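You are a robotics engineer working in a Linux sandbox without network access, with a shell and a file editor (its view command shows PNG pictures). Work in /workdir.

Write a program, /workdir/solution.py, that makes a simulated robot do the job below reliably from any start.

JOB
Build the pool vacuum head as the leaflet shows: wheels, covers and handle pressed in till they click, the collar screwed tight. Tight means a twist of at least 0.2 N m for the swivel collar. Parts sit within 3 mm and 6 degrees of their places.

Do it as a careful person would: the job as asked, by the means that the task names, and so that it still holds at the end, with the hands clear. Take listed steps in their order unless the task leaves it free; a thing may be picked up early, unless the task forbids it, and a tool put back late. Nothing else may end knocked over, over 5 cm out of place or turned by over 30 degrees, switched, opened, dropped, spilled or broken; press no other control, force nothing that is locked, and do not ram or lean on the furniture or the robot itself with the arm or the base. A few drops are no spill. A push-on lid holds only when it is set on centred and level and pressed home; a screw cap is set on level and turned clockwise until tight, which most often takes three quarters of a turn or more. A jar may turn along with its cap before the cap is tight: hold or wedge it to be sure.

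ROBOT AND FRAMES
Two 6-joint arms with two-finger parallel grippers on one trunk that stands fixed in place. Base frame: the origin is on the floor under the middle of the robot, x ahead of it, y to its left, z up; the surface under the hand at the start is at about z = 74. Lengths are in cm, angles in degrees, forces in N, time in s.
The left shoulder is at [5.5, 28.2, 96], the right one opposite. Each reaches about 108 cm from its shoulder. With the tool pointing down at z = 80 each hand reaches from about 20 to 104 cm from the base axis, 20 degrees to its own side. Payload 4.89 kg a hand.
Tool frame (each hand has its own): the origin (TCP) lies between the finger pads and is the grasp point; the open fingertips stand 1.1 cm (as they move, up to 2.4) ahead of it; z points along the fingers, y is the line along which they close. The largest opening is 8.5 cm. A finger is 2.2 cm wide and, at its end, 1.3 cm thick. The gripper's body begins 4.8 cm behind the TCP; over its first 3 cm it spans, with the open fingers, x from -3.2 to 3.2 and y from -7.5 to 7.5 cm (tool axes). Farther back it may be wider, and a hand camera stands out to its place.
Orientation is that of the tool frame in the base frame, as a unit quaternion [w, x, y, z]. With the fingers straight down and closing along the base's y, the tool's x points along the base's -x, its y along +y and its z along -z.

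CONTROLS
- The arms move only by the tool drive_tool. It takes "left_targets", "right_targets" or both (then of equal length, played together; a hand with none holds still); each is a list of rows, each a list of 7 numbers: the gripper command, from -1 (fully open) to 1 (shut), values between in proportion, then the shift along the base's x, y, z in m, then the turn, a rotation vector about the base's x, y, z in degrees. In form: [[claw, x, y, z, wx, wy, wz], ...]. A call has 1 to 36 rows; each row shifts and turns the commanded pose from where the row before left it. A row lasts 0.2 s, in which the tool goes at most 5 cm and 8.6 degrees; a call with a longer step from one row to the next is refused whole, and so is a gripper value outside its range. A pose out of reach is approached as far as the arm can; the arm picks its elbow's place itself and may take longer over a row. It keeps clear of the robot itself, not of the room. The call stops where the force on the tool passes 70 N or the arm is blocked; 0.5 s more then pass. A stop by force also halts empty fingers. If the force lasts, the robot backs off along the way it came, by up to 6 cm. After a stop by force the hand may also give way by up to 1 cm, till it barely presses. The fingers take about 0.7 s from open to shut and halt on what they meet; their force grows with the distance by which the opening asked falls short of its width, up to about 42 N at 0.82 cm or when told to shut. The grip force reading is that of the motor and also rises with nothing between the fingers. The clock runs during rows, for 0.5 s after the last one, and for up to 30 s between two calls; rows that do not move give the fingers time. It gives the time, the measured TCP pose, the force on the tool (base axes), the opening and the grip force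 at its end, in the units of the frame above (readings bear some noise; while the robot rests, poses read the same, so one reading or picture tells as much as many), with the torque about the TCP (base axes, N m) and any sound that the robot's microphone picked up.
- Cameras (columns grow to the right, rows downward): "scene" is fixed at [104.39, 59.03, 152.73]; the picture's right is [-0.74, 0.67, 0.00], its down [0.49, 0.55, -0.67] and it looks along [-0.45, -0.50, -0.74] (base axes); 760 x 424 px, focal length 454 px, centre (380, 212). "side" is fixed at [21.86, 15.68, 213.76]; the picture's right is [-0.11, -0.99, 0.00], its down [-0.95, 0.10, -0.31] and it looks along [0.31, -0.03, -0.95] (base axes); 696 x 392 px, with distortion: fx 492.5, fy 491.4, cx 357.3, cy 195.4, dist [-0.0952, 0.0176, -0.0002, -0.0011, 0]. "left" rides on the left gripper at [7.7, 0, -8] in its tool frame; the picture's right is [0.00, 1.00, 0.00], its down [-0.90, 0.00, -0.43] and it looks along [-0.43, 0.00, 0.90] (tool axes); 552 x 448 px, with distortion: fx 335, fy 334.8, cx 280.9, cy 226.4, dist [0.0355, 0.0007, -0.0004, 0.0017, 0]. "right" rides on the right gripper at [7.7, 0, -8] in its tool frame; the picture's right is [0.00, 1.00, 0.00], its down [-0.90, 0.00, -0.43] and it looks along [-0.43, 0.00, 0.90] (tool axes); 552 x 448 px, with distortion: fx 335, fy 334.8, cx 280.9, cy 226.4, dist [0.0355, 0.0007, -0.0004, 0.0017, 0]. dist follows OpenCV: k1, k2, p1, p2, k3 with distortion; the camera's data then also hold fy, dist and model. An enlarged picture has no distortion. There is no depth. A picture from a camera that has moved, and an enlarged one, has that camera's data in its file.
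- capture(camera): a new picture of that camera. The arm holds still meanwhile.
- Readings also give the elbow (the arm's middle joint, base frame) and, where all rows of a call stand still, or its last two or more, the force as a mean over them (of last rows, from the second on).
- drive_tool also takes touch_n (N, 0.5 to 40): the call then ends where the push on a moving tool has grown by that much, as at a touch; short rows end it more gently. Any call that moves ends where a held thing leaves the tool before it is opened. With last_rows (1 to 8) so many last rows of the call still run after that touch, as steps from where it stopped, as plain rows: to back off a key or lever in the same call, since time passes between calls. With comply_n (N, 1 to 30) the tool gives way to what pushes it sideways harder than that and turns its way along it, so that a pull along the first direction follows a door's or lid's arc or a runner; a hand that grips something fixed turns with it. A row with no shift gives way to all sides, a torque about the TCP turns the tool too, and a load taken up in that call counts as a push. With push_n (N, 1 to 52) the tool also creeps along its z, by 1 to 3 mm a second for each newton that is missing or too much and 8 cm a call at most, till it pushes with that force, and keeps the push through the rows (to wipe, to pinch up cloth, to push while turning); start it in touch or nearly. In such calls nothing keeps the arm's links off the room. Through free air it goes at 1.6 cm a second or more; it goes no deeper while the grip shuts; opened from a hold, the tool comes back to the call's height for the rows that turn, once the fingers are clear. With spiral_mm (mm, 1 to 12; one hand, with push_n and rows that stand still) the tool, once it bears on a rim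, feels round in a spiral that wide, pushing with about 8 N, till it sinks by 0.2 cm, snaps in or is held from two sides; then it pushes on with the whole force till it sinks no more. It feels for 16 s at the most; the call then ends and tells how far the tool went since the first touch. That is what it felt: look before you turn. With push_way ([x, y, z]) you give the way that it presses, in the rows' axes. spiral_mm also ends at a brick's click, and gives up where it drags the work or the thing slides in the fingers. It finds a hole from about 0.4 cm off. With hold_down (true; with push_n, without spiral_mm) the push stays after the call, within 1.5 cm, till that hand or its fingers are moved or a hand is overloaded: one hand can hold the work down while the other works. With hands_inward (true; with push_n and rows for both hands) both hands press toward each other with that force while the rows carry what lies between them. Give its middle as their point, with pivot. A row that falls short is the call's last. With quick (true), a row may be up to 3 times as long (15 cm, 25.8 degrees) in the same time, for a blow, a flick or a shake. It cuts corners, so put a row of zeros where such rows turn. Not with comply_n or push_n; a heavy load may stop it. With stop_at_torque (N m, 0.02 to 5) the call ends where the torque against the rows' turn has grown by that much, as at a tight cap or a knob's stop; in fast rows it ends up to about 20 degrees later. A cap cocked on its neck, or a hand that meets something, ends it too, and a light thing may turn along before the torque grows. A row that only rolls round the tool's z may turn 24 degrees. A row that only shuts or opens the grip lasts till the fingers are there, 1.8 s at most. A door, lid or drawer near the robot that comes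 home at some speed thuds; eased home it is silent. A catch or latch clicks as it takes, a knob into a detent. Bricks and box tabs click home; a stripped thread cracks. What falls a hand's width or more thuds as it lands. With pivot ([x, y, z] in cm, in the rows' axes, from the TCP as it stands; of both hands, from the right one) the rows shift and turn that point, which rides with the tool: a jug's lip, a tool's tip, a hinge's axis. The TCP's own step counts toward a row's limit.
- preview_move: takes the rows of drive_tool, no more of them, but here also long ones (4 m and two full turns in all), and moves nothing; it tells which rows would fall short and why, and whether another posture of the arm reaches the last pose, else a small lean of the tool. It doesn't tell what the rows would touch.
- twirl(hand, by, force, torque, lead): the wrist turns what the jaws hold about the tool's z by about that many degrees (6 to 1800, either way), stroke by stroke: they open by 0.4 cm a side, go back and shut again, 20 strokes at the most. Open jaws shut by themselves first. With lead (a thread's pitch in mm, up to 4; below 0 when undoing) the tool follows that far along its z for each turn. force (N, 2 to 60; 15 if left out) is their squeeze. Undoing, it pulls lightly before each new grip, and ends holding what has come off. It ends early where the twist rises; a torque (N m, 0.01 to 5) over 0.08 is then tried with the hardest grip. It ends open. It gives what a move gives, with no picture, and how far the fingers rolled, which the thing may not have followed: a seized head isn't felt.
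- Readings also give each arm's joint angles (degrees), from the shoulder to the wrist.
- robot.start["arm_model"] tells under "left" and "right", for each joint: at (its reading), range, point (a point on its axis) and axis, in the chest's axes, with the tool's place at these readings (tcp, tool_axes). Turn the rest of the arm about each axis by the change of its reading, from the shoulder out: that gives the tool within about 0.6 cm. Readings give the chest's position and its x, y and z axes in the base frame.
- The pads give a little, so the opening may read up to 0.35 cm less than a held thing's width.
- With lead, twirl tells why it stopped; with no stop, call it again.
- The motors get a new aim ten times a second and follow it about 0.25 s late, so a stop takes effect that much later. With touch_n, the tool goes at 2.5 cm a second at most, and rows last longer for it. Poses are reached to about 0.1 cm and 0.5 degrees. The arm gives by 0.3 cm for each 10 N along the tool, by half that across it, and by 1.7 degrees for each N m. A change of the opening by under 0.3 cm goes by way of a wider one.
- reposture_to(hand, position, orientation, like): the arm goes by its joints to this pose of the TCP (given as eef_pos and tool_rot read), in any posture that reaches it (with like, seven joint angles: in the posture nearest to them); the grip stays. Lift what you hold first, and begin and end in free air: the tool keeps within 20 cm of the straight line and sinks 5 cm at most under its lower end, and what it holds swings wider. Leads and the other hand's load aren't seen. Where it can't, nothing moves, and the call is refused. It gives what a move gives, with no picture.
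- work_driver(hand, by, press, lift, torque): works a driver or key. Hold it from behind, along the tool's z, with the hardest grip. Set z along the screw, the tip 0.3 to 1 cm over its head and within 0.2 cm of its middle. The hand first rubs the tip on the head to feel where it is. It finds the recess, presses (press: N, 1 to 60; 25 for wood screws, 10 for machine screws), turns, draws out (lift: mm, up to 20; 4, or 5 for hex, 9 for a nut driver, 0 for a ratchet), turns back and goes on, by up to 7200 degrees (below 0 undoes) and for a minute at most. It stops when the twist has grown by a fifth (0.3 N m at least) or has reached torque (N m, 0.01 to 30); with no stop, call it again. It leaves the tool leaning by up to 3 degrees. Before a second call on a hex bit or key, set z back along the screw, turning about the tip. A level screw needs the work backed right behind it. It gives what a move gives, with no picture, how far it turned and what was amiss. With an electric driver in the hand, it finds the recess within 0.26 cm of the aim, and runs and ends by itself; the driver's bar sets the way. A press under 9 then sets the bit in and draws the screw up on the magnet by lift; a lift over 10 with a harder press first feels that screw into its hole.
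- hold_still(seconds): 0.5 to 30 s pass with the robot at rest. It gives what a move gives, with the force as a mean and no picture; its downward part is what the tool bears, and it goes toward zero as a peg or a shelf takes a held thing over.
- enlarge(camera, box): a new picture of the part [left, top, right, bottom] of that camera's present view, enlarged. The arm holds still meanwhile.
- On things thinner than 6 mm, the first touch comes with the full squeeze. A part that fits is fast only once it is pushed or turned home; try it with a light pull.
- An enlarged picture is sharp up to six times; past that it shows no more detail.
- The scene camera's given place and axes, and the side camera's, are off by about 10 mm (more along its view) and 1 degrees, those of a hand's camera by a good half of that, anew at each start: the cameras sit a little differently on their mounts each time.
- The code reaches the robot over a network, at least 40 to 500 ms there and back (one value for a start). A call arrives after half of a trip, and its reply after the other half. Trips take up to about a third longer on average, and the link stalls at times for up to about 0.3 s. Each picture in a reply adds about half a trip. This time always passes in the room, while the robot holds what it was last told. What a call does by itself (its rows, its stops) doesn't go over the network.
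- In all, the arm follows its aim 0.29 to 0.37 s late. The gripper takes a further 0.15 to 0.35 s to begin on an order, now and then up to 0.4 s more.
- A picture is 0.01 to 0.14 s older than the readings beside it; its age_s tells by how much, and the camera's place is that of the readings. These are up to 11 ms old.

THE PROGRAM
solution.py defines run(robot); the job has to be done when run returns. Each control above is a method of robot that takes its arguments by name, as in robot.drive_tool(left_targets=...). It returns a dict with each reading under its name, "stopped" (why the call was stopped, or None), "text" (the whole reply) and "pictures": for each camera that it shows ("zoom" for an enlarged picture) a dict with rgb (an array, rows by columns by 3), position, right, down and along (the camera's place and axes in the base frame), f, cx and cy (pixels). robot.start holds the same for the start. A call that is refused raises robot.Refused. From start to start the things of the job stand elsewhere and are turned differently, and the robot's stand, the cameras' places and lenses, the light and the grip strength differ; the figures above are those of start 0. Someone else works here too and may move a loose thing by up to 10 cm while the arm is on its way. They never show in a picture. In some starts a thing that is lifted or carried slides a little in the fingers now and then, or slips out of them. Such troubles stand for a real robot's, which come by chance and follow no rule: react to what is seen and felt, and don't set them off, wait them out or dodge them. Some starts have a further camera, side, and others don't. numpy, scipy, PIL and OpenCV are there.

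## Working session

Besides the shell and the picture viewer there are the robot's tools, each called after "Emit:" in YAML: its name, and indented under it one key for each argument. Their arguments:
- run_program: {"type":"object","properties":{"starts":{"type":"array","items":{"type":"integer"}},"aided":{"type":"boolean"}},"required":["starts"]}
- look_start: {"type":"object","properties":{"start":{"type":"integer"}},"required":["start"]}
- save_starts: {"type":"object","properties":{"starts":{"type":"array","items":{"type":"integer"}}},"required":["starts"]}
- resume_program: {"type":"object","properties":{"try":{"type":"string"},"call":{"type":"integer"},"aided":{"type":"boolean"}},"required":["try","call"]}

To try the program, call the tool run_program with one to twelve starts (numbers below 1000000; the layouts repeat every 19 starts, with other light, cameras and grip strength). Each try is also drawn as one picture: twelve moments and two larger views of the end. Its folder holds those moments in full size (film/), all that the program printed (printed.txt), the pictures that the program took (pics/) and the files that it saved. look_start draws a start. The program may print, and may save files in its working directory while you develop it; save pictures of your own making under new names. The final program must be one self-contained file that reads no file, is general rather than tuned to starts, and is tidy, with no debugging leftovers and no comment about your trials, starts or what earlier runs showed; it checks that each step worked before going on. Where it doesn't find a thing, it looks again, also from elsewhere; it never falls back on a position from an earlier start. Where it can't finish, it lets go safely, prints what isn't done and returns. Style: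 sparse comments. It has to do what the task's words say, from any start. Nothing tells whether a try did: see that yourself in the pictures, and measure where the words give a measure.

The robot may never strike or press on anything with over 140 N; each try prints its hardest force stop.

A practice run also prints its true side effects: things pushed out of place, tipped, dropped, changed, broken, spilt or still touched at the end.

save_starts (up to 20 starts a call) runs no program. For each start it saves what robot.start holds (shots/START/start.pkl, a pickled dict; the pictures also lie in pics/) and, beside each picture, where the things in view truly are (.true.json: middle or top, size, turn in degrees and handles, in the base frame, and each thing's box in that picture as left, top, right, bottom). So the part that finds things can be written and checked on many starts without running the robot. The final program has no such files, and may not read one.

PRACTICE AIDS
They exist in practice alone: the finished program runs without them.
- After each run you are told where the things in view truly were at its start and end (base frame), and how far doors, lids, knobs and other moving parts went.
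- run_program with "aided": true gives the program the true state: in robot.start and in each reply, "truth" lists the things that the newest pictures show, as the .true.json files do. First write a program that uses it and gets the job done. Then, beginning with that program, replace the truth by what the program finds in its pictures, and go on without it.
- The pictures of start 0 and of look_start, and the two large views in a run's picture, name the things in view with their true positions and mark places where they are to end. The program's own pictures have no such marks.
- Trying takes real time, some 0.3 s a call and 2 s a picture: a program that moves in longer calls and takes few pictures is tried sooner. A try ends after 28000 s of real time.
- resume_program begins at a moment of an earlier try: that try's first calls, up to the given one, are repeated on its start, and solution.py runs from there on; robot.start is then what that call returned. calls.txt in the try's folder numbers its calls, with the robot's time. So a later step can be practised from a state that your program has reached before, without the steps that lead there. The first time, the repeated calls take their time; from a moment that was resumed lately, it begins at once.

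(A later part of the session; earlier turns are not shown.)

View /workdir/runs/020_start2015/film.png

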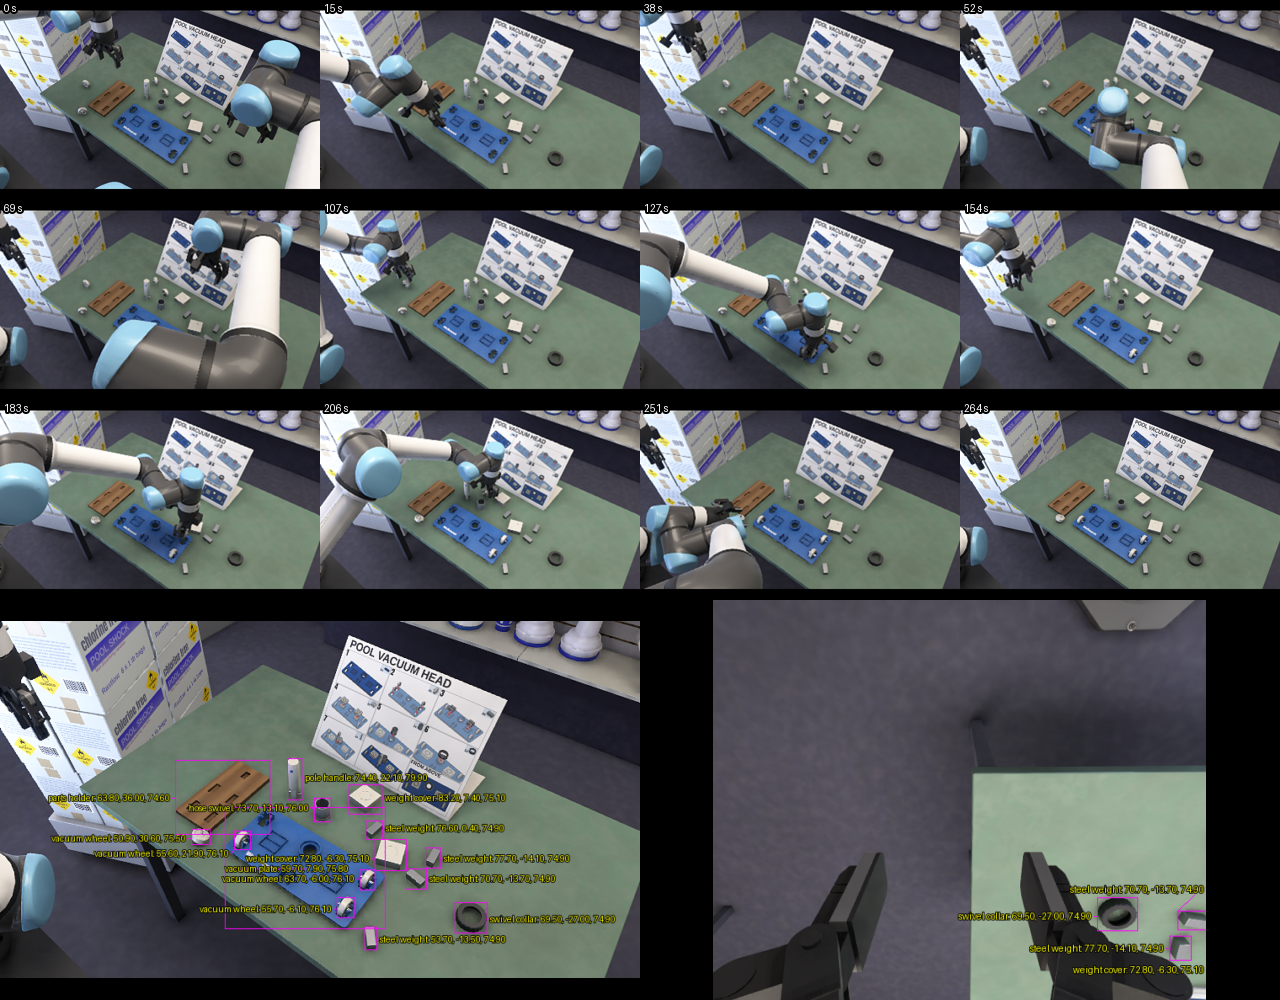

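```bash
cd /workdir; ls; ls src tmp; wc -l src/*; cat tmp/build.sh; ls runs 2>/dev/null | tail -30
```

```text
base.py
pics
runs
shots
solution.py
src
start0
tmp
src:
a_geometry.py
b_parts.py
c_vision.py
d_arm.py
e_scene.py
f_plan.py
g_job.py

tmp:
1.png
2.png
3.png
4.png
5.png
a.png
b.png
ba.py
build.sh
c.png
cal_007_start18.pkl
cal_007_start2.pkl
cal_007_start5.pkl
cal_007_start6.pkl
calls.py
close_up.txt
dev.py
dims.py
dims2.py
e.py
e1.py
e2.py
e3.py
e4.py
e5.py
ex1.py
ex2.py
ex3.py
ex4.py
ex5.py
ex6.py
ex7.py
ex8.py
ex9.py
final_v1.py
i1.py
i2.py
i3.py
i4.py
i5.py
i6.py
i7.py
lib.py
m_scene_0.png
m_scene_18.png
m_scene_9.png
mont.py
o1.txt
o2.txt
o_15.txt
o_2.txt
o_6.txt
o_9.txt
pics.py
plate.pkl
plate2.pkl
pool.pkl
rect.py
resume.py
sh1011.py
sheet.png
show.py
slips.py
src_bak1
src_bak2
src_v1
st.py
state.py
stats.py
sub.py
t1.py
t2.py
t3.py
t4.py
t_18.py
t_c10.py
t_c9.py
t_cal.py
t_cal2.py
t_col.py
t_det.py
t_dry.py
t_edge.py
t_edge0.py
t_hd.py
t_held.py
t_ik.py
t_lf.py
t_lie.py
t_noise.py
t_ov.py
t_pl.py
t_plan.py
t_rand.py
t_shr.py
t_tw.py
top.py
v.png
  216 src/a_geometry.py
  142 src/b_parts.py
  246 src/c_vision.py
  199 src/d_arm.py
  225 src/e_scene.py
  212 src/f_plan.py
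  534 src/g_job.py
 1774 total
#!/bin/bash
cd /workdir
if [ "$1" = final ]; then cat src/[a-g]_*.py | grep -v '^ *DEBUG(' > solution.py; else cat src/[a-g]_*.py tmp/dev.py $@ > solution.py; fi
python3 -m py_compile solution.py && wc -l solution.py; rm -rf __pycache__
017_start1017
017_start1018
017_start1019
017_start1020
017_start1025
018_start1011
018_start1015
018_start2001
018_start2002
018_start2003
018_start2004
018_start2005
018_start2006
018_start2007
018_start2008
018_start2009
018_start2010
019_start2005
020_start2007
020_start2011
020_start2012
020_start2013
020_start2014
020_start2015
020_start2016
020_start2017
020_start2018
020_start2019
020_start2020
020_start2021
```

```bash
cd /workdir; cat src/f_plan* ; cat src/d_arm*
```

```text
# ---------------------------------------------------------------- planning

DEPTHS = ((1.2, 0), (0.85, 1), (0.55, 2), (0.33, 4), (0.1, 8), (-0.2, 16))
MOST_LEAN, FITTING_LEAN, LIFT, RELEASE = 65, 25, 8.0, 0.9
ROOMY, SNUG = 0.24, 0.05

Grasps = namedtuple('Grasps', 'poses widths costs')
Plan = namedtuple('Plan', 'cost hand part grasp width margin')


@functools.cache
def grasps(kind):
    """Tool poses in the part's frame at which only the pads touch it."""
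    found = []
    for point, closing, width, cost in kind.grips:
        for R in turns(closing, 36):
            ahead = -R[:, 2]
            for depth, shallow in DEPTHS[:4] if kind in (WHEEL, SWIVEL, HANDLE) else DEPTHS:
                G = pose(point + (depth - fingertip(width)) * ahead, np.c_[np.cross(closing, ahead), closing, ahead])
                found.append((G, width, cost + shallow))
    return Grasps(*map(np.array, zip(*found)))


def lean_of(T):
    return np.degrees(np.arccos(np.clip(-T[..., 2, 2], -1, 1)))


class Planner:
    """Chooses grasps and ways for one hand that keep clear of everything but the given parts."""

    def __init__(self, scene, hand, but=(), beside=()):
        self.scene, self.hand = scene, hand
        self.obstacles = scene.obstacles(but, beside)
        self.movable = self.obstacles[self.obstacles[:, 3] > 0.1]
        self.wound = hand.solve(hand.T).wound
        self.margin = SNUG if hand.part else ROOMY

    def costs(self, poses, most_lean=MOST_LEAN):
        """What each tool pose costs in lean, stretch and turning; infinite where it is out of reach."""
        costs, lean = np.full(poses.shape[:-2], np.inf), lean_of(poses)
        chosen = lean <= most_lean
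        low, high = (self.hand.solve(poses[chosen] + np.outer([0, 0, z, 0], [0, 0, 0, 1])) for z in (0, LIFT))
        spare = np.minimum(low.spare, high.spare)
        cost = 0.4 * lean[chosen] + 0.015 * np.abs(low.wound - self.wound) + 3 * np.clip(2 - spare, 0, 2)
        fine = (spare > 0.3) & (np.abs(low.roll) < 160) & (low.joints[..., 2].min(-1) > self.scene.table + 8)
        costs[chosen] = np.where(fine & ~self.scene.overhangs(low.joints), cost, np.inf)
        return costs

    def arm_clear(self, T):
        posture = self.hand.solve(T)
        tall = self.obstacles[self.obstacles[:, 2] > posture.joints[:, 2].min() - 9]
        gaps = np.linalg.norm(tall[:, None, :3] - posture.joints, axis=2) - tall[:, 3:]
        return posture.spare > 0 and gaps.min(initial=9) > 6.5 and not self.scene.overhangs(posture.joints)

    def crowding(self, T, width, margin=None):
        """The cost of having the fingers at T and coming from above; infinite where something is in the way."""
        shut, opened, margin = gripper_at(width), gripper_at(width + RELEASE), margin or self.margin
        if shut.lowest(T) < self.scene.table + max(margin, 0) + 0.1 or shut.room(T, self.obstacles) < margin:
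            return np.inf
        above = [shifted(T, z * EZ) for z in (0, 1.5, 4, LIFT)]
        if any(opened.room(U, self.obstacles) < margin for U in above) or not self.arm_clear(T):
            return np.inf
        return 5 * (2 - opened.room(T, self.movable))

    def cheapest(self, poses, costs, width, limit=np.inf, margin=None):
        best = limit, None
        for k in np.argsort(costs)[:30]:
            if costs[k] >= best[0]:
                break
            cost = costs[k] + self.crowding(poses[k], width, margin)
            if cost < best[0]:
                best = cost, k
        return best

    def placing(self, kind, G, width, goal, limit=np.inf):
        """The cheapest of a goal's poses for a part held by the grasp G: (cost, the part's pose)."""
        turned_parts = (goal.rests[:, None] @ kind.likes).reshape(-1, 4, 4)
        upright = lean_of(turned_parts @ G) <= goal.most_lean
        targets = (goal.frames[:, None] @ turned_parts[upright]).reshape(-1, 4, 4)
        extra = goal.frame_costs[:, None] + np.repeat(goal.rest_costs, len(kind.likes))[upright]
        costs = self.costs(targets @ G) + extra.ravel() + goal.lean_cost * lean_of(targets @ G)
        cost, k = self.cheapest(targets @ G, costs, width, limit)
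        return cost, None if k is None else targets[k]

    def plan(self, part, goal, limit, margin):
        """The cheapest way under the limit to take the part to the goal; below 0 the margin lets the fingers brush."""
        kind, best = part.kind, None
        options = grasps(kind)
        picks = part.T @ kind.likes @ options.poses[:, None]
        pick_costs = self.costs(picks)
        leans = lean_of(goal.rests[:, None, None] @ kind.likes[:, None] @ options.poses).min(1)
        place_bounds = np.where(leans <= goal.most_lean, (0.4 + goal.lean_cost) * leans, np.inf)
        place_bounds = (place_bounds + goal.rest_costs[:, None]).min(0) + goal.frame_costs.min()
        bounds = options.costs + pick_costs.min(1) + place_bounds
        for g in np.argsort(bounds):
            if bounds[g] >= limit - 2:
                break
            G, width, cost = (column[g] for column in options)
            if gripper_at(width + 0.75).distance(apply(inverse(G), kind.shape.skin)).min() < 0.25:
                continue
            pick_cost, k = self.cheapest(picks[g], pick_costs[g], width, limit - cost - place_bounds[g], margin)
            if k is None:
                continue
            place_cost, target = self.placing(kind, G, width, goal, limit - cost - pick_cost)
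            if target is not None:
                limit = cost + pick_cost + place_cost
                best = Plan(limit, self.hand, part, kind.likes[k] @ G, width, margin)
        return best

    def bodies(self):
        carried = [(self.hand.part.kind.shape, self.hand.part.T)] if self.hand.part else []
        return [(gripper_at(max(self.hand.opening, self.hand.gap)), np.eye(4))] + carried

    def above_table(self, T):
        return min(shape.lowest(T @ H) for shape, H in self.bodies()) - self.scene.table

    def free(self, T):
        room = min(shape.room(T @ H, self.obstacles) for shape, H in self.bodies())
        return room > 1.2 and self.above_table(T) > 3 and self.arm_clear(T)

    def route(self, goal):
        """Poses that raise the hand, take it over everything as low as is safe, and lower it to the goal."""
        hand = self.hand
        step = 3.5 if hand.part else 4.8
        tall = [part.T[:2, 3] for part in self.scene.loose if part.kind is HANDLE]

        def raised(T, height):
            return hand.within_reach(shifted(T, max(height - self.above_table(T), 0) * EZ))

        def joined(stops):
            return [T for A, B in zip(stops, stops[1:]) if not np.allclose(A, B) for T in hand.between(A, B, step)]

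        def passes(T):
            near_tall = any(np.linalg.norm(T[:2, 3] - place) < 10 for place in tall)
            return self.free(T) and not (near_tall and self.above_table(T) < 13)

        hand.take_over()
        near_side = self.scene.plate[:3, 3] - 8 * EX
        ways = [(3, []), (40, [pose(near_side, facing(hand.bearing(near_side)))])]
        if hand.part:  # a part is carried over the table, not along its edge
            most = np.linalg.norm((goal - hand.aim)[:2, 3]) / 2
            ways.append((0, [shifted(T, self.scene.inward(T[:3, 3]).clip(-most, most)) for T in (hand.aim, goal)]))
        heights = (6, 8.5, 13.5, 22, 33)[0 if hand.part else 2:]
        choices = [(cost + height, height, hubs) for cost, hubs in ways for height in heights]
        for _, height, hubs in sorted(choices, key=lambda choice: choice[0]):
            stops = [raised(T, height) for T in (hand.aim, *hubs, goal)]
            if all(passes(T) for T in joined(stops)):
                return joined([hand.aim, *stops, goal])
        raise Trouble('there is no clear way')

    def rest_on_plate(self):
        """A tool pose with the shut fingertips on this hand's end of the plate, leaning away from the middle."""
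        plate, poses, costs = self.scene.plate, [], []
        end = np.sign(plate[:3, 0] @ (self.hand.base - plate[:3, 3]))
        for lean, spin in itertools.product((25, 35, 15, 45), range(0, 360, 90)):
            T = plate @ pose((end * 14.5, 0, 0), facing(0, end * lean) @ turn(EZ, spin))
            T = shifted(T, -fingertip(0) * T[:3, 2])
            poses.append(shifted(T, (plate[2, 3] + 0.5 - gripper_at(0).lowest(T)) * EZ))
            costs.append(abs(lean - 27) - 0.4 * lean)
        _, k = self.cheapest(np.array(poses), self.costs(np.array(poses)) + costs, 0)
        return None if k is None else shifted(poses[k], -0.5 * EZ)

    def over_collar(self, collar):
        """An upright tool pose with the fingers round the collar, where the wrist has room to turn both ways."""
        width = COLLAR.grips[0][2]
        poses = self.scene.plate @ collar.T @ COLLAR.likes @ pose((fingertip(width) - 0.45) * EZ, DOWN)
        _, k = self.cheapest(poses, self.costs(poses) + 0.03 * np.abs(self.hand.solve(poses).roll), width)
        return None if k is None else poses[k]

    def viewpoints(self, target, distance):
        """Free poses from which the camera sees the target, each from another side."""
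        found = []
        for yaw in (0, -75, 75, -40, 40):
            poses = [looking_at(target, distance + extra, facing(self.hand.bearing(target) + yaw, pitch))
                     for extra in (0, 10) for pitch in (0, -15, -30)]
            found += [T for T in poses if self.above_table(T) > 13 and self.free(T)][:1]
        return found


Goal = namedtuple('Goal', 'frames frame_costs rests rest_costs most_lean lean_cost')


def seat_goal(scene, seat, most_lean):
    return Goal(scene.plate[None], np.zeros(1), seat[None], np.zeros(1), most_lean, 0.6)


def table_goal(scene, part, fitter, away_from=()):
    """Free spots on the table: best near the part, in the fitter's reach, and upright or with its top toward it."""
    kind, spots = part.kind, []
    obstacles = scene.obstacles([part])
    tree = cKDTree(obstacles[obstacles[:, 2] < scene.table + 13, :2])
    for spot in np.array([*scene.plate[:2, 3], scene.table]) + lattice((39, 54, 0), 3):
        room = min(tree.query(spot[:2])[0], scene.from_edge(spot) - 1) - kind.shape.radius
        if room > 1 and all(np.linalg.norm((spot - place)[:2]) > 17 for place in away_from):
            too_far = max(np.linalg.norm((spot - fitter.base)[:2]) - 84, 0)
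            exposed = 3 * max(5 - room, 0) + 0.7 * np.linalg.norm(scene.inward(spot))
            spots.append((3 * too_far + exposed + 0.1 * np.linalg.norm(spot - part.T[:3, 3]), spot))
    if not spots:
        raise Trouble('there is no free spot on the table')
    chosen = []
    for cost, spot in sorted(spots, key=lambda item: item[0]):
        if len(chosen) < 24 and all(np.linalg.norm(spot - other) > 5 + len(chosen) / 2 for _, other in chosen):
            chosen.append((cost, spot))
    frames = [pose(spot, R) for _, spot in chosen for R in turns(EZ, 12)]
    frame_costs = np.repeat([cost for cost, _ in chosen], 12)
    if part.T[2, 2] < 0.9:
        frame_costs += [0.1 * angle_between(T[:2, 0], (fitter.base - T[:3, 3])[:2]) for T in frames]
    rests = np.array(kind.rests[::2] if kind is WHEEL else kind.rests)
    rest_costs = np.array([angle_between(rest[:3, 2], EZ) for rest in rests])
    return Goal(np.array(frames), frame_costs, rests, rest_costs, MOST_LEAN, 0)


# ---------------------------------------------------------------- arms

DOWN = np.diag([-1.0, 1, -1])
CAMERA_AT, CAMERA_AXIS = np.array([7.7, 0, -8]), unit(np.array([-0.43, 0, 0.9]))
ARM_OFFSET, WRIST_LINK, WRIST_BACK = 13.4, 10.0, 24.2
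LONGEST, SHORTEST, MOST_ROLL, WIDEST = 80.9, 18.0, 170, 8.5

Posture = namedtuple('Posture', 'spare roll wound joints')


def fingertip(gap):
    return 2.42 - 0.0315 * max(gap - 2, 0) ** 2


def gripper(gap):
    """Fingers, knuckles, body and, last, the camera, in the tool frame."""
    tip, solids = fingertip(gap), []
    for s in (-1, 1):
        solids += [Solid((1.1, 0.675, 1.9), (0, s * (gap / 2 + 0.675), tip - 1.9)),
                   Solid((1.8, 1.5, 1.2), (0, s * (gap / 2 + 1.7), tip - 4.7))]
    return Shape(solids + [Solid((2.0, 1.6, 3.0), (0, s * 5.9, -6.6)) for s in (-1, 1)] + [
        Solid((3.2, 4.3, 3.0), (0, 0, -7.8)), Solid((4.5, 5.0), (0, 0, -15.0)),
        Solid((1.5, 2.0, 2.3), (-4.0, 0, -10.2)), Solid((3.7, 2.2, 2.5), (6.7, 0, -9.7))], step=3)


TWIRLING = Shape([Solid((7.8, 2), (*BOSS, 8)), Solid((11, 3.5), (*BOSS, 12)), Solid((7, 12), (*BOSS, 26))], step=2)
GRIPPERS = {quarter: gripper(quarter / 4) for quarter in range(35)}


def gripper_at(gap):
    return GRIPPERS[int(np.clip(round(4 * gap), 0, 34))]


def facing(yaw, pitch=0, roll=0):
    """A tool orientation; a positive pitch turns the fingers toward the camera's side."""
    return turn(EZ, yaw) @ turn(EY, pitch) @ turn(EX, roll) @ DOWN


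def lean_and_yaw(T):
    lean = aligning(-EZ, T[:3, 2])
    return turn_vector(lean), yaw_of(lean.T @ T[:3, :3] @ DOWN)


def looking_at(target, distance, R):
    return pose(target - R @ (CAMERA_AT + distance * CAMERA_AXIS), R)


class Trouble(Exception):
    """A step did not go as planned."""


SETBACKS = Trouble, ValueError, cv2.error


class Rig:
    """The robot and its newest readings."""

    def __init__(self, robot):
        self.robot, self.reading, self.mover = robot, robot.start, None

    def call(self, control, **arguments):
        try:
            reply = getattr(self.robot, control)(**arguments)
        except self.robot.Refused as refusal:
            self.mover = None
            if control != 'hold_still':
                self.call('hold_still', seconds=0.5)  # a call may be broken off midway
            raise Trouble(f'{control} was refused: {refusal}') from refusal
        if 'left_eef_pos' in reply:
            self.reading = reply
        return reply


class Hand:
    def __init__(self, rig, side):
        self.rig, self.side = rig, side
        self.sign = 1 if side == 'left' else -1
        self.base = np.array(rig.reading['chest position']) + rig.reading['arm_model'][side]['point'][0]
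        self.mount = np.eye(4)
        self.opening = WIDEST
        self.aim = self.lately = self.T
        self.heard = ''
        self.part, self.width = None, 0

    def read(self, name):
        return self.rig.reading[f'{self.side}_{name}']

    @property
    def T(self):
        w, *v = self.read('tool_rot')
        return pose(self.read('eef_pos'), Rotation.from_quat([*v, w]).as_matrix())

    @property
    def gap(self):
        return self.read('finger_gap')

    @property
    def holds(self):
        return self.part is not None and self.width - 0.7 < self.gap < self.width + 0.4

    def solve(self, T):
        """For tool poses: the reach to spare, the last joint's roll, the wound-up yaw, points on wrist and forearm."""
        z = T[..., :3, 2]
        wrist = T[..., :3, 3] - WRIST_BACK * z - self.base
        far = np.maximum(np.hypot(wrist[..., 0], wrist[..., 1]), ARM_OFFSET)
        heading = np.arctan2(wrist[..., 1], wrist[..., 0]) + self.sign * np.arcsin(ARM_OFFSET / far)
        left = np.stack([-np.sin(heading), np.cos(heading), 0 * heading], -1)
        link = unit(np.cross(z, left))
        knee = wrist - WRIST_LINK * link
        end = knee + self.sign * ARM_OFFSET * left
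        span = np.linalg.norm(end, axis=-1)
        roll = np.degrees(np.arctan2((link * T[..., :3, 1]).sum(-1), -(link * T[..., :3, 0]).sum(-1)))
        spare = np.where((span > SHORTEST) & (np.abs(roll) < MOST_ROLL), LONGEST - span, -np.inf)
        joints = np.stack([wrist, knee, (knee + end) / 2, end, 0.85 * end + 2 * EZ], -2) + self.base
        return Posture(spare, roll, np.degrees(heading) - roll, joints)

    def between(self, A, B, step):
        """Poses on the straight way from A to B, turning the way that the wrist has room for."""
        (lean_a, yaw_a), (lean_b, yaw_b) = lean_and_yaw(A), lean_and_yaw(B)
        spin = yaw_b - yaw_a
        spin += 360 * round((self.solve(B).wound - self.solve(A).wound - spin) / 360)
        count = int(np.ceil(max(apart(A, B) / step, (abs(spin) + np.linalg.norm(lean_b - lean_a)) / 8.3, 1)))
        return [pose(A[:3, 3] + t * (B[:3, 3] - A[:3, 3]),
                     turn(lean_a + t * (lean_b - lean_a), 1) @ facing(yaw_a + t * spin))
                for t in np.arange(1, count + 1) / count]

    def take_over(self):
        """While the other arm moves, this one's aim is reset to where it stands."""
        if self.rig.mover is not self:
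            self.rig.mover, self.aim = self, self.T

    def drive(self, rows, **options):
        claw = 1 - 2 * self.opening / WIDEST
        rows = [[float(value) for value in (claw, *row)] for row in rows]
        reply = self.rig.call('drive_tool', **{f'{self.side}_targets': rows}, **options)
        self.heard += str(reply.get('heard') or '')
        return reply['stopped']

    def follow(self, poses, **options):
        """Drives through the poses; returns why it stopped short, if it did."""
        self.take_over()
        for first in range(0, len(poses), 36):
            path = [self.aim] + poses[first:first + 36]
            stopped = self.drive([np.r_[(B[:3, 3] - A[:3, 3]) / 100, turn_vector(B[:3, :3] @ A[:3, :3].T)]
                                  for A, B in zip(path, path[1:])], **options)
            reached = int(np.argmin([apart(T, self.T) for T in path])) if stopped else len(path) - 1
            self.lately = path[max(reached - 4, 0)]
            if stopped:
                self.settle(path[reached], unit(path[-1][:3, 3] - path[0][:3, 3]))
                return stopped
            self.settle(path[-1])
        return None

    def settle(self, goal, stopped_along=np.zeros(3)):
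        """Each move lands a little off by chance, so only part of the miss is taken as lasting."""
        miss = self.T[:3, 3] - goal[:3, 3]
        askew = turn_vector(self.T[:3, :3] @ goal[:3, :3].T)
        if np.linalg.norm(miss) > 1.5 or np.linalg.norm(askew) > 3:
            self.aim = self.T
        else:
            short = (miss @ stopped_along) * stopped_along
            self.aim = turned(shifted(goal, short + 0.35 * (miss - short)), turn(askew, 0.35))

    def go(self, T, step=4.5, **options):
        self.take_over()
        return self.follow(self.between(self.aim, T, step), **options)

    def grip(self, opening):
        self.take_over()
        self.opening = float(np.clip(opening, 0, WIDEST))
        self.drive([np.zeros(6)])

    def twirl(self, **options):
        """Returns why it stopped, if it did; the fingers end open."""
        try:
            reply = self.rig.call('twirl', hand=self.side, **options)
        except Trouble:
            self.grip(self.opening)
            raise
        self.rig.mover, self.aim, self.opening = self, self.T, min(self.gap, WIDEST)
        DEBUG('  twirl', reply['stopped'], reply['fingers rolled'], self.T[:3, 3], self.gap, self.read('joint angles')[-1])
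        return str(reply['stopped'])

    def view(self, picture=None):
        picture = picture or self.rig.call('capture', camera=self.side)['pictures'][self.side]
        *in_sight, _ = gripper_at(self.gap).skins
        return View(picture, self.mount, [apply(self.T, skin) for skin in in_sight])

    def within_reach(self, T):
        """The pose, drawn toward the arm's base as far as need be."""
        while -np.inf < (spare := self.solve(T).spare) < 0.1 and np.linalg.norm((self.base - T[:3, 3])[:2]) > 40:
            T = shifted(T, (0.2 - spare) * unit((self.base - T[:3, 3]) * [1, 1, 0]))
        return T

    def bearing(self, point):
        x, y, _ = point - self.base
        return np.degrees(np.arctan2(y, x))
```

```bash
cd /workdir; cat src/g_job.py
```

```text
# ---------------------------------------------------------------- the job

TABLE_NEAR = 74.0
TOUCH, HOLD_DOWN = 4, 15
TORQUE, PITCH = 0.45, 3.0


def above(T, height):
    return shifted(T, height * EZ)


def seating_error(kind, seat, T):
    """How far a pose is from a seat, in cm and degrees, for the nearest of the turns that look alike."""
    turns_left, axis = (inverse(seat) @ T @ kind.likes)[:, :3, :3], kind.shape.axis
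    if axis.any():
        return apart(seat, T), min(angle_between(axis, R @ axis) for R in turns_left)
    return apart(seat, T), np.linalg.norm(turn_vector(turns_left), axis=1).min()


class Job:
    def __init__(self, robot):
        self.rig = Rig(robot)
        self.hands = [Hand(self.rig, side) for side in ('left', 'right')]
        self.scene = Scene()
        self.tight = False

    # ---- moving

    def move(self, hand, goal, but=(), beside=()):
        """Takes the hand through free air; before the table is surveyed it stays high and goes straight."""
        if self.scene.top is None:
            stopped = hand.go(goal)
        else:
            stopped = hand.follow(Planner(self.scene, hand, but, beside).route(goal))
        if stopped or apart(hand.T, goal) > 2:
            raise Trouble(f'the {hand.side} hand did not get through: {stopped}')
        if hand.part and not hand.holds:
            raise Trouble(f'the {hand.part.kind.name} slipped out')

    def home(self, hand):
        return pose(hand.base + [32, hand.sign * 12.2, 9], facing(0))

    def park(self, hand):
        if apart(hand.T, self.home(hand)) > 3:
            self.move(hand, self.home(hand))

    def travel(self, hand, goal, but=()):
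        for other in self.hands:
            if other is not hand:
                self.park(other)
        self.move(hand, goal, but)

    def lower(self, hand, goal, start, step, beyond=0.0):
        """Feels its way down from start above the goal; returns at what height it met something."""
        heights = np.linspace(start, -beyond, int((start + beyond) / step) + 2)[1:]
        stopped = hand.follow([above(goal, z) for z in heights], touch_n=TOUCH)
        return hand.T[2, 3] - goal[2, 3] if stopped else -np.inf

    def back_off(self, hand, height):
        hand.take_over()
        hand.go(hand.within_reach(above(hand.aim, height)), 2)

    def let_go(self, hand):
        hand.grip(hand.width + RELEASE)
        hand.part = None
        self.back_off(hand, LIFT)

    # ---- looking

    def look(self, hand):
        view = hand.view()
        self.scene.review(view)
        return view

    def survey(self):
        """Finds the plate, calibrates both hand cameras on it, and maps the table."""
        pictures = self.rig.robot.start['pictures']
        self.spot_plate([hand.view(pictures[hand.side]) for hand in self.hands] + [View(pictures['scene'], np.eye(4))])
        views = []
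        for hand in self.hands:
            views += self.calibrate(hand) + self.overview(hand)
        self.scene.find_fixtures(views)
        self.scene.leads = self.scene.find_parts(views, self.scene.plate[:3, 3] + 8 * EX, 60, False)

    def spot_plate(self, views):
        centre = np.array([65, 0, TABLE_NEAR + PLATE_HEIGHT])
        for hand in [*self.hands, None]:
            self.scene.plate, score = sweep(views, PLATE_MARKS, centre, 50, range(0, 180, 5))
            if score > 0.45:
                return
            if hand:
                views = views + self.overview(hand, centre)
        raise Trouble('the plate is not to be seen')

    def calibrate(self, hand):
        scene = self.scene
        for attempt in range(3):
            views = []
            hand.mount[:] = np.eye(4)
            for yaw, pitch in ((-80, 0), (0, 25), (0, -20), (80, 0)):
                middle = scene.plate[:3, 3]
                R = facing(hand.bearing(middle) + hand.sign * yaw * (1 - 0.15 * attempt), pitch)
                self.travel(hand, hand.within_reach(looking_at(middle, 30, R)))
                views.append(hand.view())
            if scene.calibrate_on(views):
                return views
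            picture = self.rig.call('capture', camera='scene')['pictures']['scene']
            self.spot_plate([views[-1], View(picture, np.eye(4))])
        raise Trouble(f'the {hand.side} camera could not be calibrated')

    def overview(self, hand, centre=None):
        x, y, z = self.scene.plate[:3, 3] if centre is None else centre
        views = []
        if self.scene.top is None:
            self.travel(hand, hand.within_reach(pose((*hand.T[:2, 3], z + 29.6), facing(0))))
        for ahead, aside in ((-10, 14), (14, 14), (14, 38), (-10, 38)):
            at = x + ahead, np.clip(y + hand.sign * aside, -54, 54), z + 29.6
            self.travel(hand, hand.within_reach(pose(at, facing(0))))
            views.append(hand.view())
        return views

    def nearer_hand(self, point):
        return min(self.hands, key=lambda hand: np.linalg.norm(hand.base - point) - 8 * (hand is self.rig.mover))

    def views_of(self, place, hand=None, distance=28):
        """Yields views of a place from one side after another."""
        hand = hand or self.nearer_hand(place)
        for T in Planner(self.scene, hand).viewpoints(place, distance):
            try:
                self.travel(hand, T)
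            except Trouble:
                if hand.part:
                    raise
            else:
                yield self.look(hand)

    def relocate_plate(self, hand):
        scene = self.scene
        for view in self.views_of(scene.plate[:3, 3], hand, 34):
            hiding = [(hand.part.kind.shape, hand.T @ hand.part.T)] if hand.part else []
            score, T = scene.plate_in(view, 16, either_way=True, hiding=hiding)
            DEBUG('relocate', score, T[:3, 3], yaw_of(T))
            if score > 0.48:
                scene.plate = above(T, scene.plate[2, 3] - T[2, 3])
                return
        raise Trouble('the plate is not where it was')

    def find_missing(self, kind):
        """Follows up the places where parts were lost; searches the whole table when none of this kind is known."""
        scene = self.scene
        for widen in (False, True):
            if widen and not any(part.kind is kind for part in scene.loose):
                views = [view for hand in self.hands for view in self.overview(hand)]
                scene.leads += scene.find_parts(views, scene.plate[:3, 3] + 8 * EX, 60, True)
            for _ in range(6):
                if not (scene.leads and scene.missing()):
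                    break
                place = np.array([*scene.leads.pop(0)[:2], scene.table + 1])
                views = list(itertools.islice(self.views_of(place), 3))
                doubts = scene.find_parts(views, place, 18, True)
                scene.leads += [doubt for doubt in doubts if np.linalg.norm(doubt - place) > 6]
            scene.leads = []
        if not any(part.kind is kind for part in scene.loose):
            raise Trouble('none is to be seen')

    def refine(self, part, view, span):
        """Corrects a loose part's pose from a close view; False where it is not there."""
        shape, others = part.kind.shape, self.scene.parts_near(part.T[:3, 3], 8, [part])
        others.append((PLATE, self.scene.plate))
        yaws = [0] if abs(part.T[2, :3] @ shape.axis) > 0.9 else range(-30, 31, 10)
        poses = [turned(part.T, turn(EZ, yaw)) for yaw in yaws]
        starts = [part.T, search(shape, poses, lattice((span, span, 0), 0.2), [view], others)[0][1]]
        fits = [fit(shape, T, [view], (0.3, 0.2, 0.12), LEVEL, others) for T in starts]
        scores = [likeness(shape, T, [view], others) for T in fits]
        best = fits[int(scores[1] > scores[0] + 0.02)]
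        DEBUG('  refine', np.array(scores), best[:2, 3] - part.T[:2, 3], yaw_of(best @ inverse(part.T)))
        if max(scores) > 0.28:
            part.T = best
        return max(scores) > 0.28

    def see_plate(self, view, hiding=()):
        """Corrects the plate's pose from a close view; returns how much too high that view shows things."""
        score, T = self.scene.plate_in(view, 0, hiding=hiding)
        bias = T[2, 3] - self.scene.plate[2, 3]
        DEBUG('  plate', score, T[:3, 3] - self.scene.plate[:3, 3], yaw_of(T @ inverse(self.scene.plate)))
        if score < 0.42:
            return None
        self.scene.plate = above(pose(T[:3, 3], turn(EZ, yaw_of(T))), -bias)
        return bias

    def see_held(self, hand, view, bias):
        """Corrects the held part's place in the fingers, where it may have slid."""
        shape, expected, R = hand.part.kind.shape, above(hand.T @ hand.part.T, bias), hand.T[:3, :3]

        def sought(axis, angles, shifts):
            poses = [turned(expected, turn(axis, angle)) for angle in angles]
            return search(shape, poses, shifts, [view], slack=0.2)[0][1]

        reaches, sliding = (0.25, 0.15, 0.1), stiffness((0.5, 0.1, 0.5), (0.3, 10, 0.3), R)
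        spun = sought(EZ, range(-15, 16, 5), lattice((0.3, 0.3, 0), 0.1))
        slid = sought(R[:, 1], range(-24, 25, 6), lattice((1.2, 0, 1.2), 0.2) @ R.T)
        fits = [fit(shape, T, [view], reaches) for T in (expected, spun)]
        fits += [fit(shape, T, [view], reaches, sliding) for T in (fits[0], slid)]
        scores = np.array([agreement(shape, T, [view]) for T in fits]) + [0.08, 0.05, 0, 0]
        DEBUG('  held', scores, *[np.r_[(T[:3, 3] - expected[:3, 3]) @ R, turn_vector(T[:3, :3] @ expected[:3, :3].T) @ R] for T in (fits[0], fits[1 + scores[1:].argmax()])])
        if scores.max() < 0.3:
            raise Trouble('it does not show in the fingers as expected')
        hand.part.T = inverse(hand.T) @ above(fits[scores.argmax()], -bias)

    def view_of_seat(self, hand, seat):
        """A close view of a seat that also fixes the plate's pose, with its bias."""
        view = self.look(hand)
        if (bias := self.see_plate(view)) is not None:
            return view, bias
        self.relocate_plate(hand)
        for view in self.views_of((self.scene.plate @ seat)[:3, 3], hand, 22):
            if (bias := self.see_plate(view)) is not None:
                return view, bias
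        raise Trouble('the plate does not show clearly')

    def sits_right(self, part, view, bias):
        scene, shape = self.scene, part.kind.shape
        others = scene.on_plate([part]) + [(PLATE, scene.plate)]
        expected = above(scene.plate @ part.T, bias)
        fits = [fit(shape, expected, [view], (0.3, 0.2, 0.12), held, others) for held in (LEVEL, SETTLED)]
        scores = [agreement(shape, T, [view], others) for T in fits]
        off, askew = seating_error(part.kind, expected, fits[int(scores[1] > scores[0] + 0.15)])
        DEBUG('  seated', part.kind.name, np.array(scores), *[np.array(seating_error(part.kind, expected, T)) for T in fits])
        one_side_up = np.radians(askew) * np.ptp(shape.skin[:, 1])
        return max(scores) > 0.3 and off < 0.3 and one_side_up < 0.4

    def inspect(self, hand, seat):
        """Looks at the unfastened parts round a seat; those that sit badly count as loose again."""
        view, bias = self.view_of_seat(hand, seat)
        astray = [part for part in self.scene.unfastened(seat) if not self.sits_right(part, view, bias)]
        self.scene.loosen(astray)
        if astray:
            raise Trouble(f'the {astray[0].kind.name} does not sit right')

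    # ---- handling

    def pick(self, plan):
        scene, hand, part = self.scene, plan.hand, plan.part
        planner = Planner(scene, hand, [part])
        wide = gripper_at(plan.width + 2 * RELEASE)
        roomy = all(wide.room(above(part.T @ plan.grasp, z), planner.obstacles) > 0.4 for z in (0, 2, 4))
        hand.opening = plan.width + RELEASE * (1 + roomy)
        self.travel(hand, above(part.T @ plan.grasp, LIFT), [part])
        view = self.look(hand)
        if part in scene.loose and not self.refine(part, view, 1.2):
            scene.lose(part)
        if part not in scene.loose:
            raise Trouble('it is not where it was')
        goal = part.T @ plan.grasp
        if Planner(scene, hand, [part]).crowding(goal, plan.width, plan.margin - 0.2) == np.inf:
            raise Trouble('the fingers have no room round it')
        clear = min(apply(part.T, part.kind.shape.skin)[:, 2].max() - wide.lowest(goal) + 0.6, LIFT - 0.5)
        hand.go(above(goal, clear), 2)
        if self.lower(hand, goal, clear, 0.4) > 0.45 - plan.margin:
            scene.lose(part)
            raise Trouble('the fingers met something on the way down')
        held = inverse(plan.grasp)
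        hand.grip(0)
        held[[0, 2], 3] = (inverse(hand.T) @ part.T)[[0, 2], 3]
        hand.part, hand.width = Part(part.kind, held), plan.width
        scene.loose.remove(part)
        DEBUG('  gap', hand.gap, inverse(hand.T)[:3] @ goal[:, 3])
        if not hand.holds:
            raise Trouble('the fingers did not close on it')

    def set_down(self, hand, spots):
        scene, part = self.scene, hand.part
        _, target = Planner(scene, hand).placing(part.kind, inverse(part.T), hand.width, spots)
        if target is None:
            raise Trouble('there is nowhere to set it down')
        self.travel(hand, above(target @ inverse(part.T), 4.5))
        self.see_held(hand, self.look(hand), 0)
        goal = target @ inverse(part.T)
        hand.go(above(goal, 1.5), 0.5, touch_n=TOUCH)
        if not -1 < self.lower(hand, goal, 1.5, 0.15, 1.2) < 0.8 or not hand.holds:
            raise Trouble('it did not come down on the table')
        scene.loose.append(Part(part.kind, target))
        self.let_go(hand)

    def line_up(self, hand, seat):
        """Holds the part over its seat and looks at both; returns the tool's pose that seats it."""
        scene, part = self.scene, hand.part
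        for _ in range(3):
            goal = seat_goal(scene, seat, FITTING_LEAN + 5)
            _, target = Planner(scene, hand).placing(part.kind, inverse(part.T), hand.width, goal)
            if target is None:
                raise Trouble('this grasp does not reach the seat')
            target = inverse(scene.plate) @ target
            highest = max(apply(T, shape.skin)[:, 2].max() for shape, T in [(PLATE, scene.plate)] + scene.on_plate())
            hover = above(scene.plate @ target, highest + 0.7 - part.kind.shape.lowest(scene.plate @ target))
            hover = hover @ inverse(part.T)
            if np.linalg.norm((hover - hand.T)[:2]) < 0.6:
                hand.go(hover, 1.5)
            else:
                self.travel(hand, hover)
            view = self.look(hand)
            if not hand.holds:
                raise Trouble('it slipped out')
            bias = self.see_plate(view, [(part.kind.shape, hand.T @ part.T)])
            if bias is None:
                self.relocate_plate(hand)
                continue
            self.see_held(hand, view, bias)
            goal = scene.plate @ target @ inverse(part.T)
            if np.linalg.norm((goal - hand.T)[:3, :3]) < 0.15:
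                return goal
        raise Trouble('it could not be lined up with its seat')

    def press(self, hand):
        """Presses ever harder till the part clicks."""
        for force in (10, 20, 30):
            if 'snap' in hand.heard or not hand.holds:
                break
            hand.follow([above(hand.aim, -z) for z in np.arange(0.1, 0.9 + force / 25, 0.1)], touch_n=force)
            DEBUG('  press', force, hand.T[:3, 3], hand.read('ft_force'), hand.heard)

    def insert(self, hand, seat):
        kind = hand.part.kind
        for nudge in (0, 0, 0.12, -0.12):
            goal = self.line_up(hand, seat)
            goal = shifted(goal, nudge * goal[:3, 0] * [1, 1, 0])
            hand.heard = ''
            if hand.go(above(goal, kind.rise + 0.4), 0.5, touch_n=TOUCH):
                DEBUG('  early touch', hand.T[:3, 3] - goal[:3, 3])
                continue
            high = self.lower(hand, goal, kind.rise + 0.4, 0.14, 0.6)
            DEBUG('  lowered', high, hand.T[:3, 3] - goal[:3, 3], hand.read('ft_force'), hand.heard)
            if kind.clicks and -0.6 < high < 0.9:
                self.press(hand)
            if 'snap' in hand.heard:
                return
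            if not hand.holds:
                raise Trouble('it slipped out')
            if not kind.clicks and -0.3 < high < 0.17:
                return
            self.back_off(hand, goal[2, 3] + kind.rise + 0.6 - hand.T[2, 3])
        self.scene.loosen(self.scene.unfastened(seat))
        raise Trouble('it would not go in')

    def mount(self, plan, seat):
        self.pick(plan)
        self.insert(plan.hand, seat)
        self.scene.fitted.append(Part(plan.part.kind, seat))
        self.let_go(plan.hand)
        self.inspect(plan.hand, seat)

    def hold_plate(self, hand, beside):
        rest = Planner(self.scene, hand, beside=beside).rest_on_plate()
        if rest is None:
            raise Trouble('the other hand finds no hold on the plate')
        hand.opening = 0
        self.move(hand, above(rest, 5), beside=beside)
        if not -0.5 < self.lower(hand, rest, 5, 0.25, 0.8) < 0.5:
            raise Trouble('the other hand missed the plate')
        hand.drive([np.zeros(6)] * 6, push_n=HOLD_DOWN, push_way=[0, 0, -1], hold_down=True)
        DEBUG('  holding', hand.T[:3, 3] - rest[:3, 3], hand.read('ft_force'), lean_of(rest))

    def screw(self, hand, grasp):
        """Turns the collar, with the grasp given in the plate's frame; True where the twist rose as it should."""
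        self.see_plate(self.look(hand))
        goal = self.scene.plate @ grasp
        hand.go(above(goal, 4.5), 2)
        if self.lower(hand, goal, 4.5, 0.3) > 0.2:
            raise Trouble('the fingers met something on the way down')
        return any('torque' in hand.twirl(by=300, force=25, torque=TORQUE, lead=PITCH) for _ in range(4))

    def collar_height(self, hand, collar):
        scene = self.scene
        view, bias = self.view_of_seat(hand, collar.T)
        others, heights = scene.on_plate([collar]), np.arange(COLLAR_TIGHT - 0.2, COLLAR_SET_ON + 0.3, 0.05)
        scores = [agreement(COLLAR.shape, scene.plate @ pose((*BOSS, z + bias)), [view], others) for z in heights]
        DEBUG('  collar', np.array(scores), heights[np.argmax(scores)])
        return heights[np.argmax(scores)]

    def tighten(self):
        """Screws the collar home while the other hand keeps the plate from turning along."""
        scene = self.scene
        collar = next(part for part in scene.fitted if part.kind is COLLAR)
        boss, ends = (scene.plate @ collar.T)[:3, 3], apply(scene.plate, np.array([15 * EX, -15 * EX]))
        beside = [(TWIRLING, above(scene.plate, z), 1.0) for z in (0, LIFT)]
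        first = self.nearer_hand(boss)
        for hand, other in sorted(itertools.permutations(self.hands), key=lambda pair: pair[0] is not first):
            planner = Planner(scene, hand, [collar])
            goal = planner.over_collar(collar)
            if (goal is not None and TWIRLING.room(scene.plate, planner.movable) > 1
                    and Planner(scene, other, beside=beside).rest_on_plate() is not None):
                break
        else:
            if not self.relay(scene.loose, first, [boss, *ends]):
                raise Trouble('there is no room for it')
            return
        DEBUG('tighten', hand.side, 't', self.rig.reading['t'], 'call', len(_LOG))
        grasp = inverse(scene.plate) @ goal
        hand.opening = COLLAR.grips[0][2] + RELEASE
        self.travel(hand, above(goal, LIFT))
        self.inspect(hand, collar.T)
        self.travel(hand, above(scene.plate @ grasp, LIFT))
        try:
            self.hold_plate(other, beside)
            resisted = self.screw(hand, grasp)
        finally:
            for each in (other, hand):
                if each.T[2, 3] < scene.table + 10:
                    self.back_off(each, LIFT)
            self.move(other, self.home(other), beside=beside)
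        collar.T = pose((*BOSS, self.collar_height(hand, collar)))
        self.tight = resisted and collar.T[2, 3] < COLLAR_TIGHT + 0.27
        if not self.tight:
            raise Trouble('the collar is not tight yet')

    # ---- deciding

    def cheapest(self, parts, goal_for, ignored=(), margin=ROOMY):
        best = None
        for part in parts:
            goal = goal_for(part)
            for hand in sorted(self.hands, key=lambda hand: np.linalg.norm(hand.base - part.T[:3, 3])):
                change = 3 * (hand is not self.rig.mover)
                limit = best.cost - change if best else np.inf
                plan = Planner(self.scene, hand, [part, *ignored]).plan(part, goal, limit, margin)
                best = plan._replace(cost=plan.cost + change) if plan else best
        return best

    def relay(self, parts, fitter, away_from=(), margin=ROOMY):
        """Sets one of the parts down elsewhere, within the fitter's reach; False where none can be taken."""
        goals = {part: table_goal(self.scene, part, fitter, [part.T[:3, 3], *away_from]) for part in parts}
        plan = self.cheapest(parts, goals.get, margin=margin)
        if plan:
            DEBUG('relay', plan.part.kind.name, plan.hand.side, plan.part.T[:3, 3], margin, 'call', len(_LOG))
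            self.pick(plan)
            self.set_down(plan.hand, goals[plan.part])
        return bool(plan)

    def make_room(self, parts, goal_for, seat_place):
        """Moves a neighbour that keeps one of the parts from its goal; False where there is none."""
        for part in parts:
            places = [part.T[:3, 3], seat_place]
            near = [other for other in self.scene.loose
                    if other is not part and np.linalg.norm(other.T[:3, 3] - places, axis=1).min() < 20]
            if near and self.cheapest([part], goal_for, near):
                for other in near[:]:
                    fewer = [each for each in near if each is not other]
                    near = fewer if fewer and self.cheapest([part], goal_for, fewer) else near
                if self.relay(near, self.nearer_hand(near[0].T[:3, 3]), places):
                    return True
        return False

    def advance(self, kind):
        """Fits one part of the kind, or else moves a part so that this can be done."""
        scene = self.scene
        self.find_missing(kind)
        parts = [part for part in scene.loose if part.kind is kind]
        strays = [part for part in parts if PLATE.distance(apply(inverse(scene.plate), part.T[None, :3, 3]))[0] < 2
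                  and kind.shape.lowest(part.T) > scene.table + 0.5]
        parts = strays[:1] or parts
        middle = pose(np.mean([part.T[:3, 3] for part in parts], 0))
        seat = (min if strays else max)(scene.open_seats(kind), key=lambda seat: apart(scene.plate @ seat, middle))
        goal, place = seat_goal(scene, seat, FITTING_LEAN), (scene.plate @ seat)[:3, 3]
        fitter = min(self.hands, key=lambda hand: np.linalg.norm(hand.base - place))
        if plan := self.cheapest(parts, lambda _: goal):
            DEBUG(kind.name, plan.hand.side, plan.part.T[:3, 3], 'cost', plan.cost, 'lean', lean_of(plan.part.T @ plan.grasp), 't', self.rig.reading['t'], 'call', len(_LOG))
            self.mount(plan, seat)
        elif not (self.make_room(parts, lambda _: goal, place) or self.relay(parts, fitter)
                  or self.make_room(parts, lambda part: table_goal(scene, part, fitter, [part.T[:3, 3]]), place)
                  or any(self.relay(parts, fitter, margin=margin) for margin in (-0.1, -0.35, -0.6))):
            for part in [part for part in scene.loose if apart(part.T, parts[0].T) < 10]:
                scene.lose(part)
            raise Trouble('there is no way to take hold of it')

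    def recover(self):
        """Gets the hands empty and off the work, noting where a dropped part is to be sought."""
        for hand in self.hands:
            for _ in range(2):
                if hand.holds:
                    try:
                        self.set_down(hand, table_goal(self.scene, Part(hand.part.kind, hand.T), hand))
                    except Trouble as trouble:
                        print(f'setting down: {trouble}')
            if hand.holds:
                self.lower(hand, hand.aim, 0, 0.4, hand.T[2, 3] - self.scene.table)
            if hand.part:
                self.scene.leads.insert(0, (hand.lately @ hand.part.T)[:3, 3])
                hand.grip(max(hand.gap, hand.width) + RELEASE)
                hand.part = None
            if hand.T[2, 3] < self.scene.table + 12:
                self.back_off(hand, LIFT)

    def steps_left(self):
        """What is still to do, in the leaflet's order: (name, action, most tries)."""
        steps = []
        for kind in KINDS:
            if self.scene.open_seats(kind):
                advance = functools.partial(self.advance, kind)
                steps.append((f'fitting the {kind.name}', advance, 3 * len(kind.seats) + 7))
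            if kind is COLLAR and not self.tight:
                steps.append(('tightening the collar', self.tighten, 5))
        return steps

    def build(self):
        self.survey()
        tries = Counter()
        while steps := self.steps_left():
            name, act, most_tries = steps[0]
            tries[name] += 1
            if tries[name] > most_tries:
                raise Trouble(f'{name} failed too often')
            try:
                act()
            except SETBACKS as trouble:
                print(f'{name}: {trouble}')
                self.recover()

    def withdraw(self):
        self.recover()
        for hand in sorted(self.hands, key=lambda hand: hand is not self.rig.mover):
            self.park(hand)


def run(robot):
    job = Job(robot)
    for stage in (job.build, job.withdraw):
        try:
            stage()
        except SETBACKS as trouble:
            print(f'Stopped: {trouble}')
    left = [name for name, _, _ in job.steps_left()]
    print('Not done: ' + ', '.join(left) if left else 'The vacuum head is built.')
```

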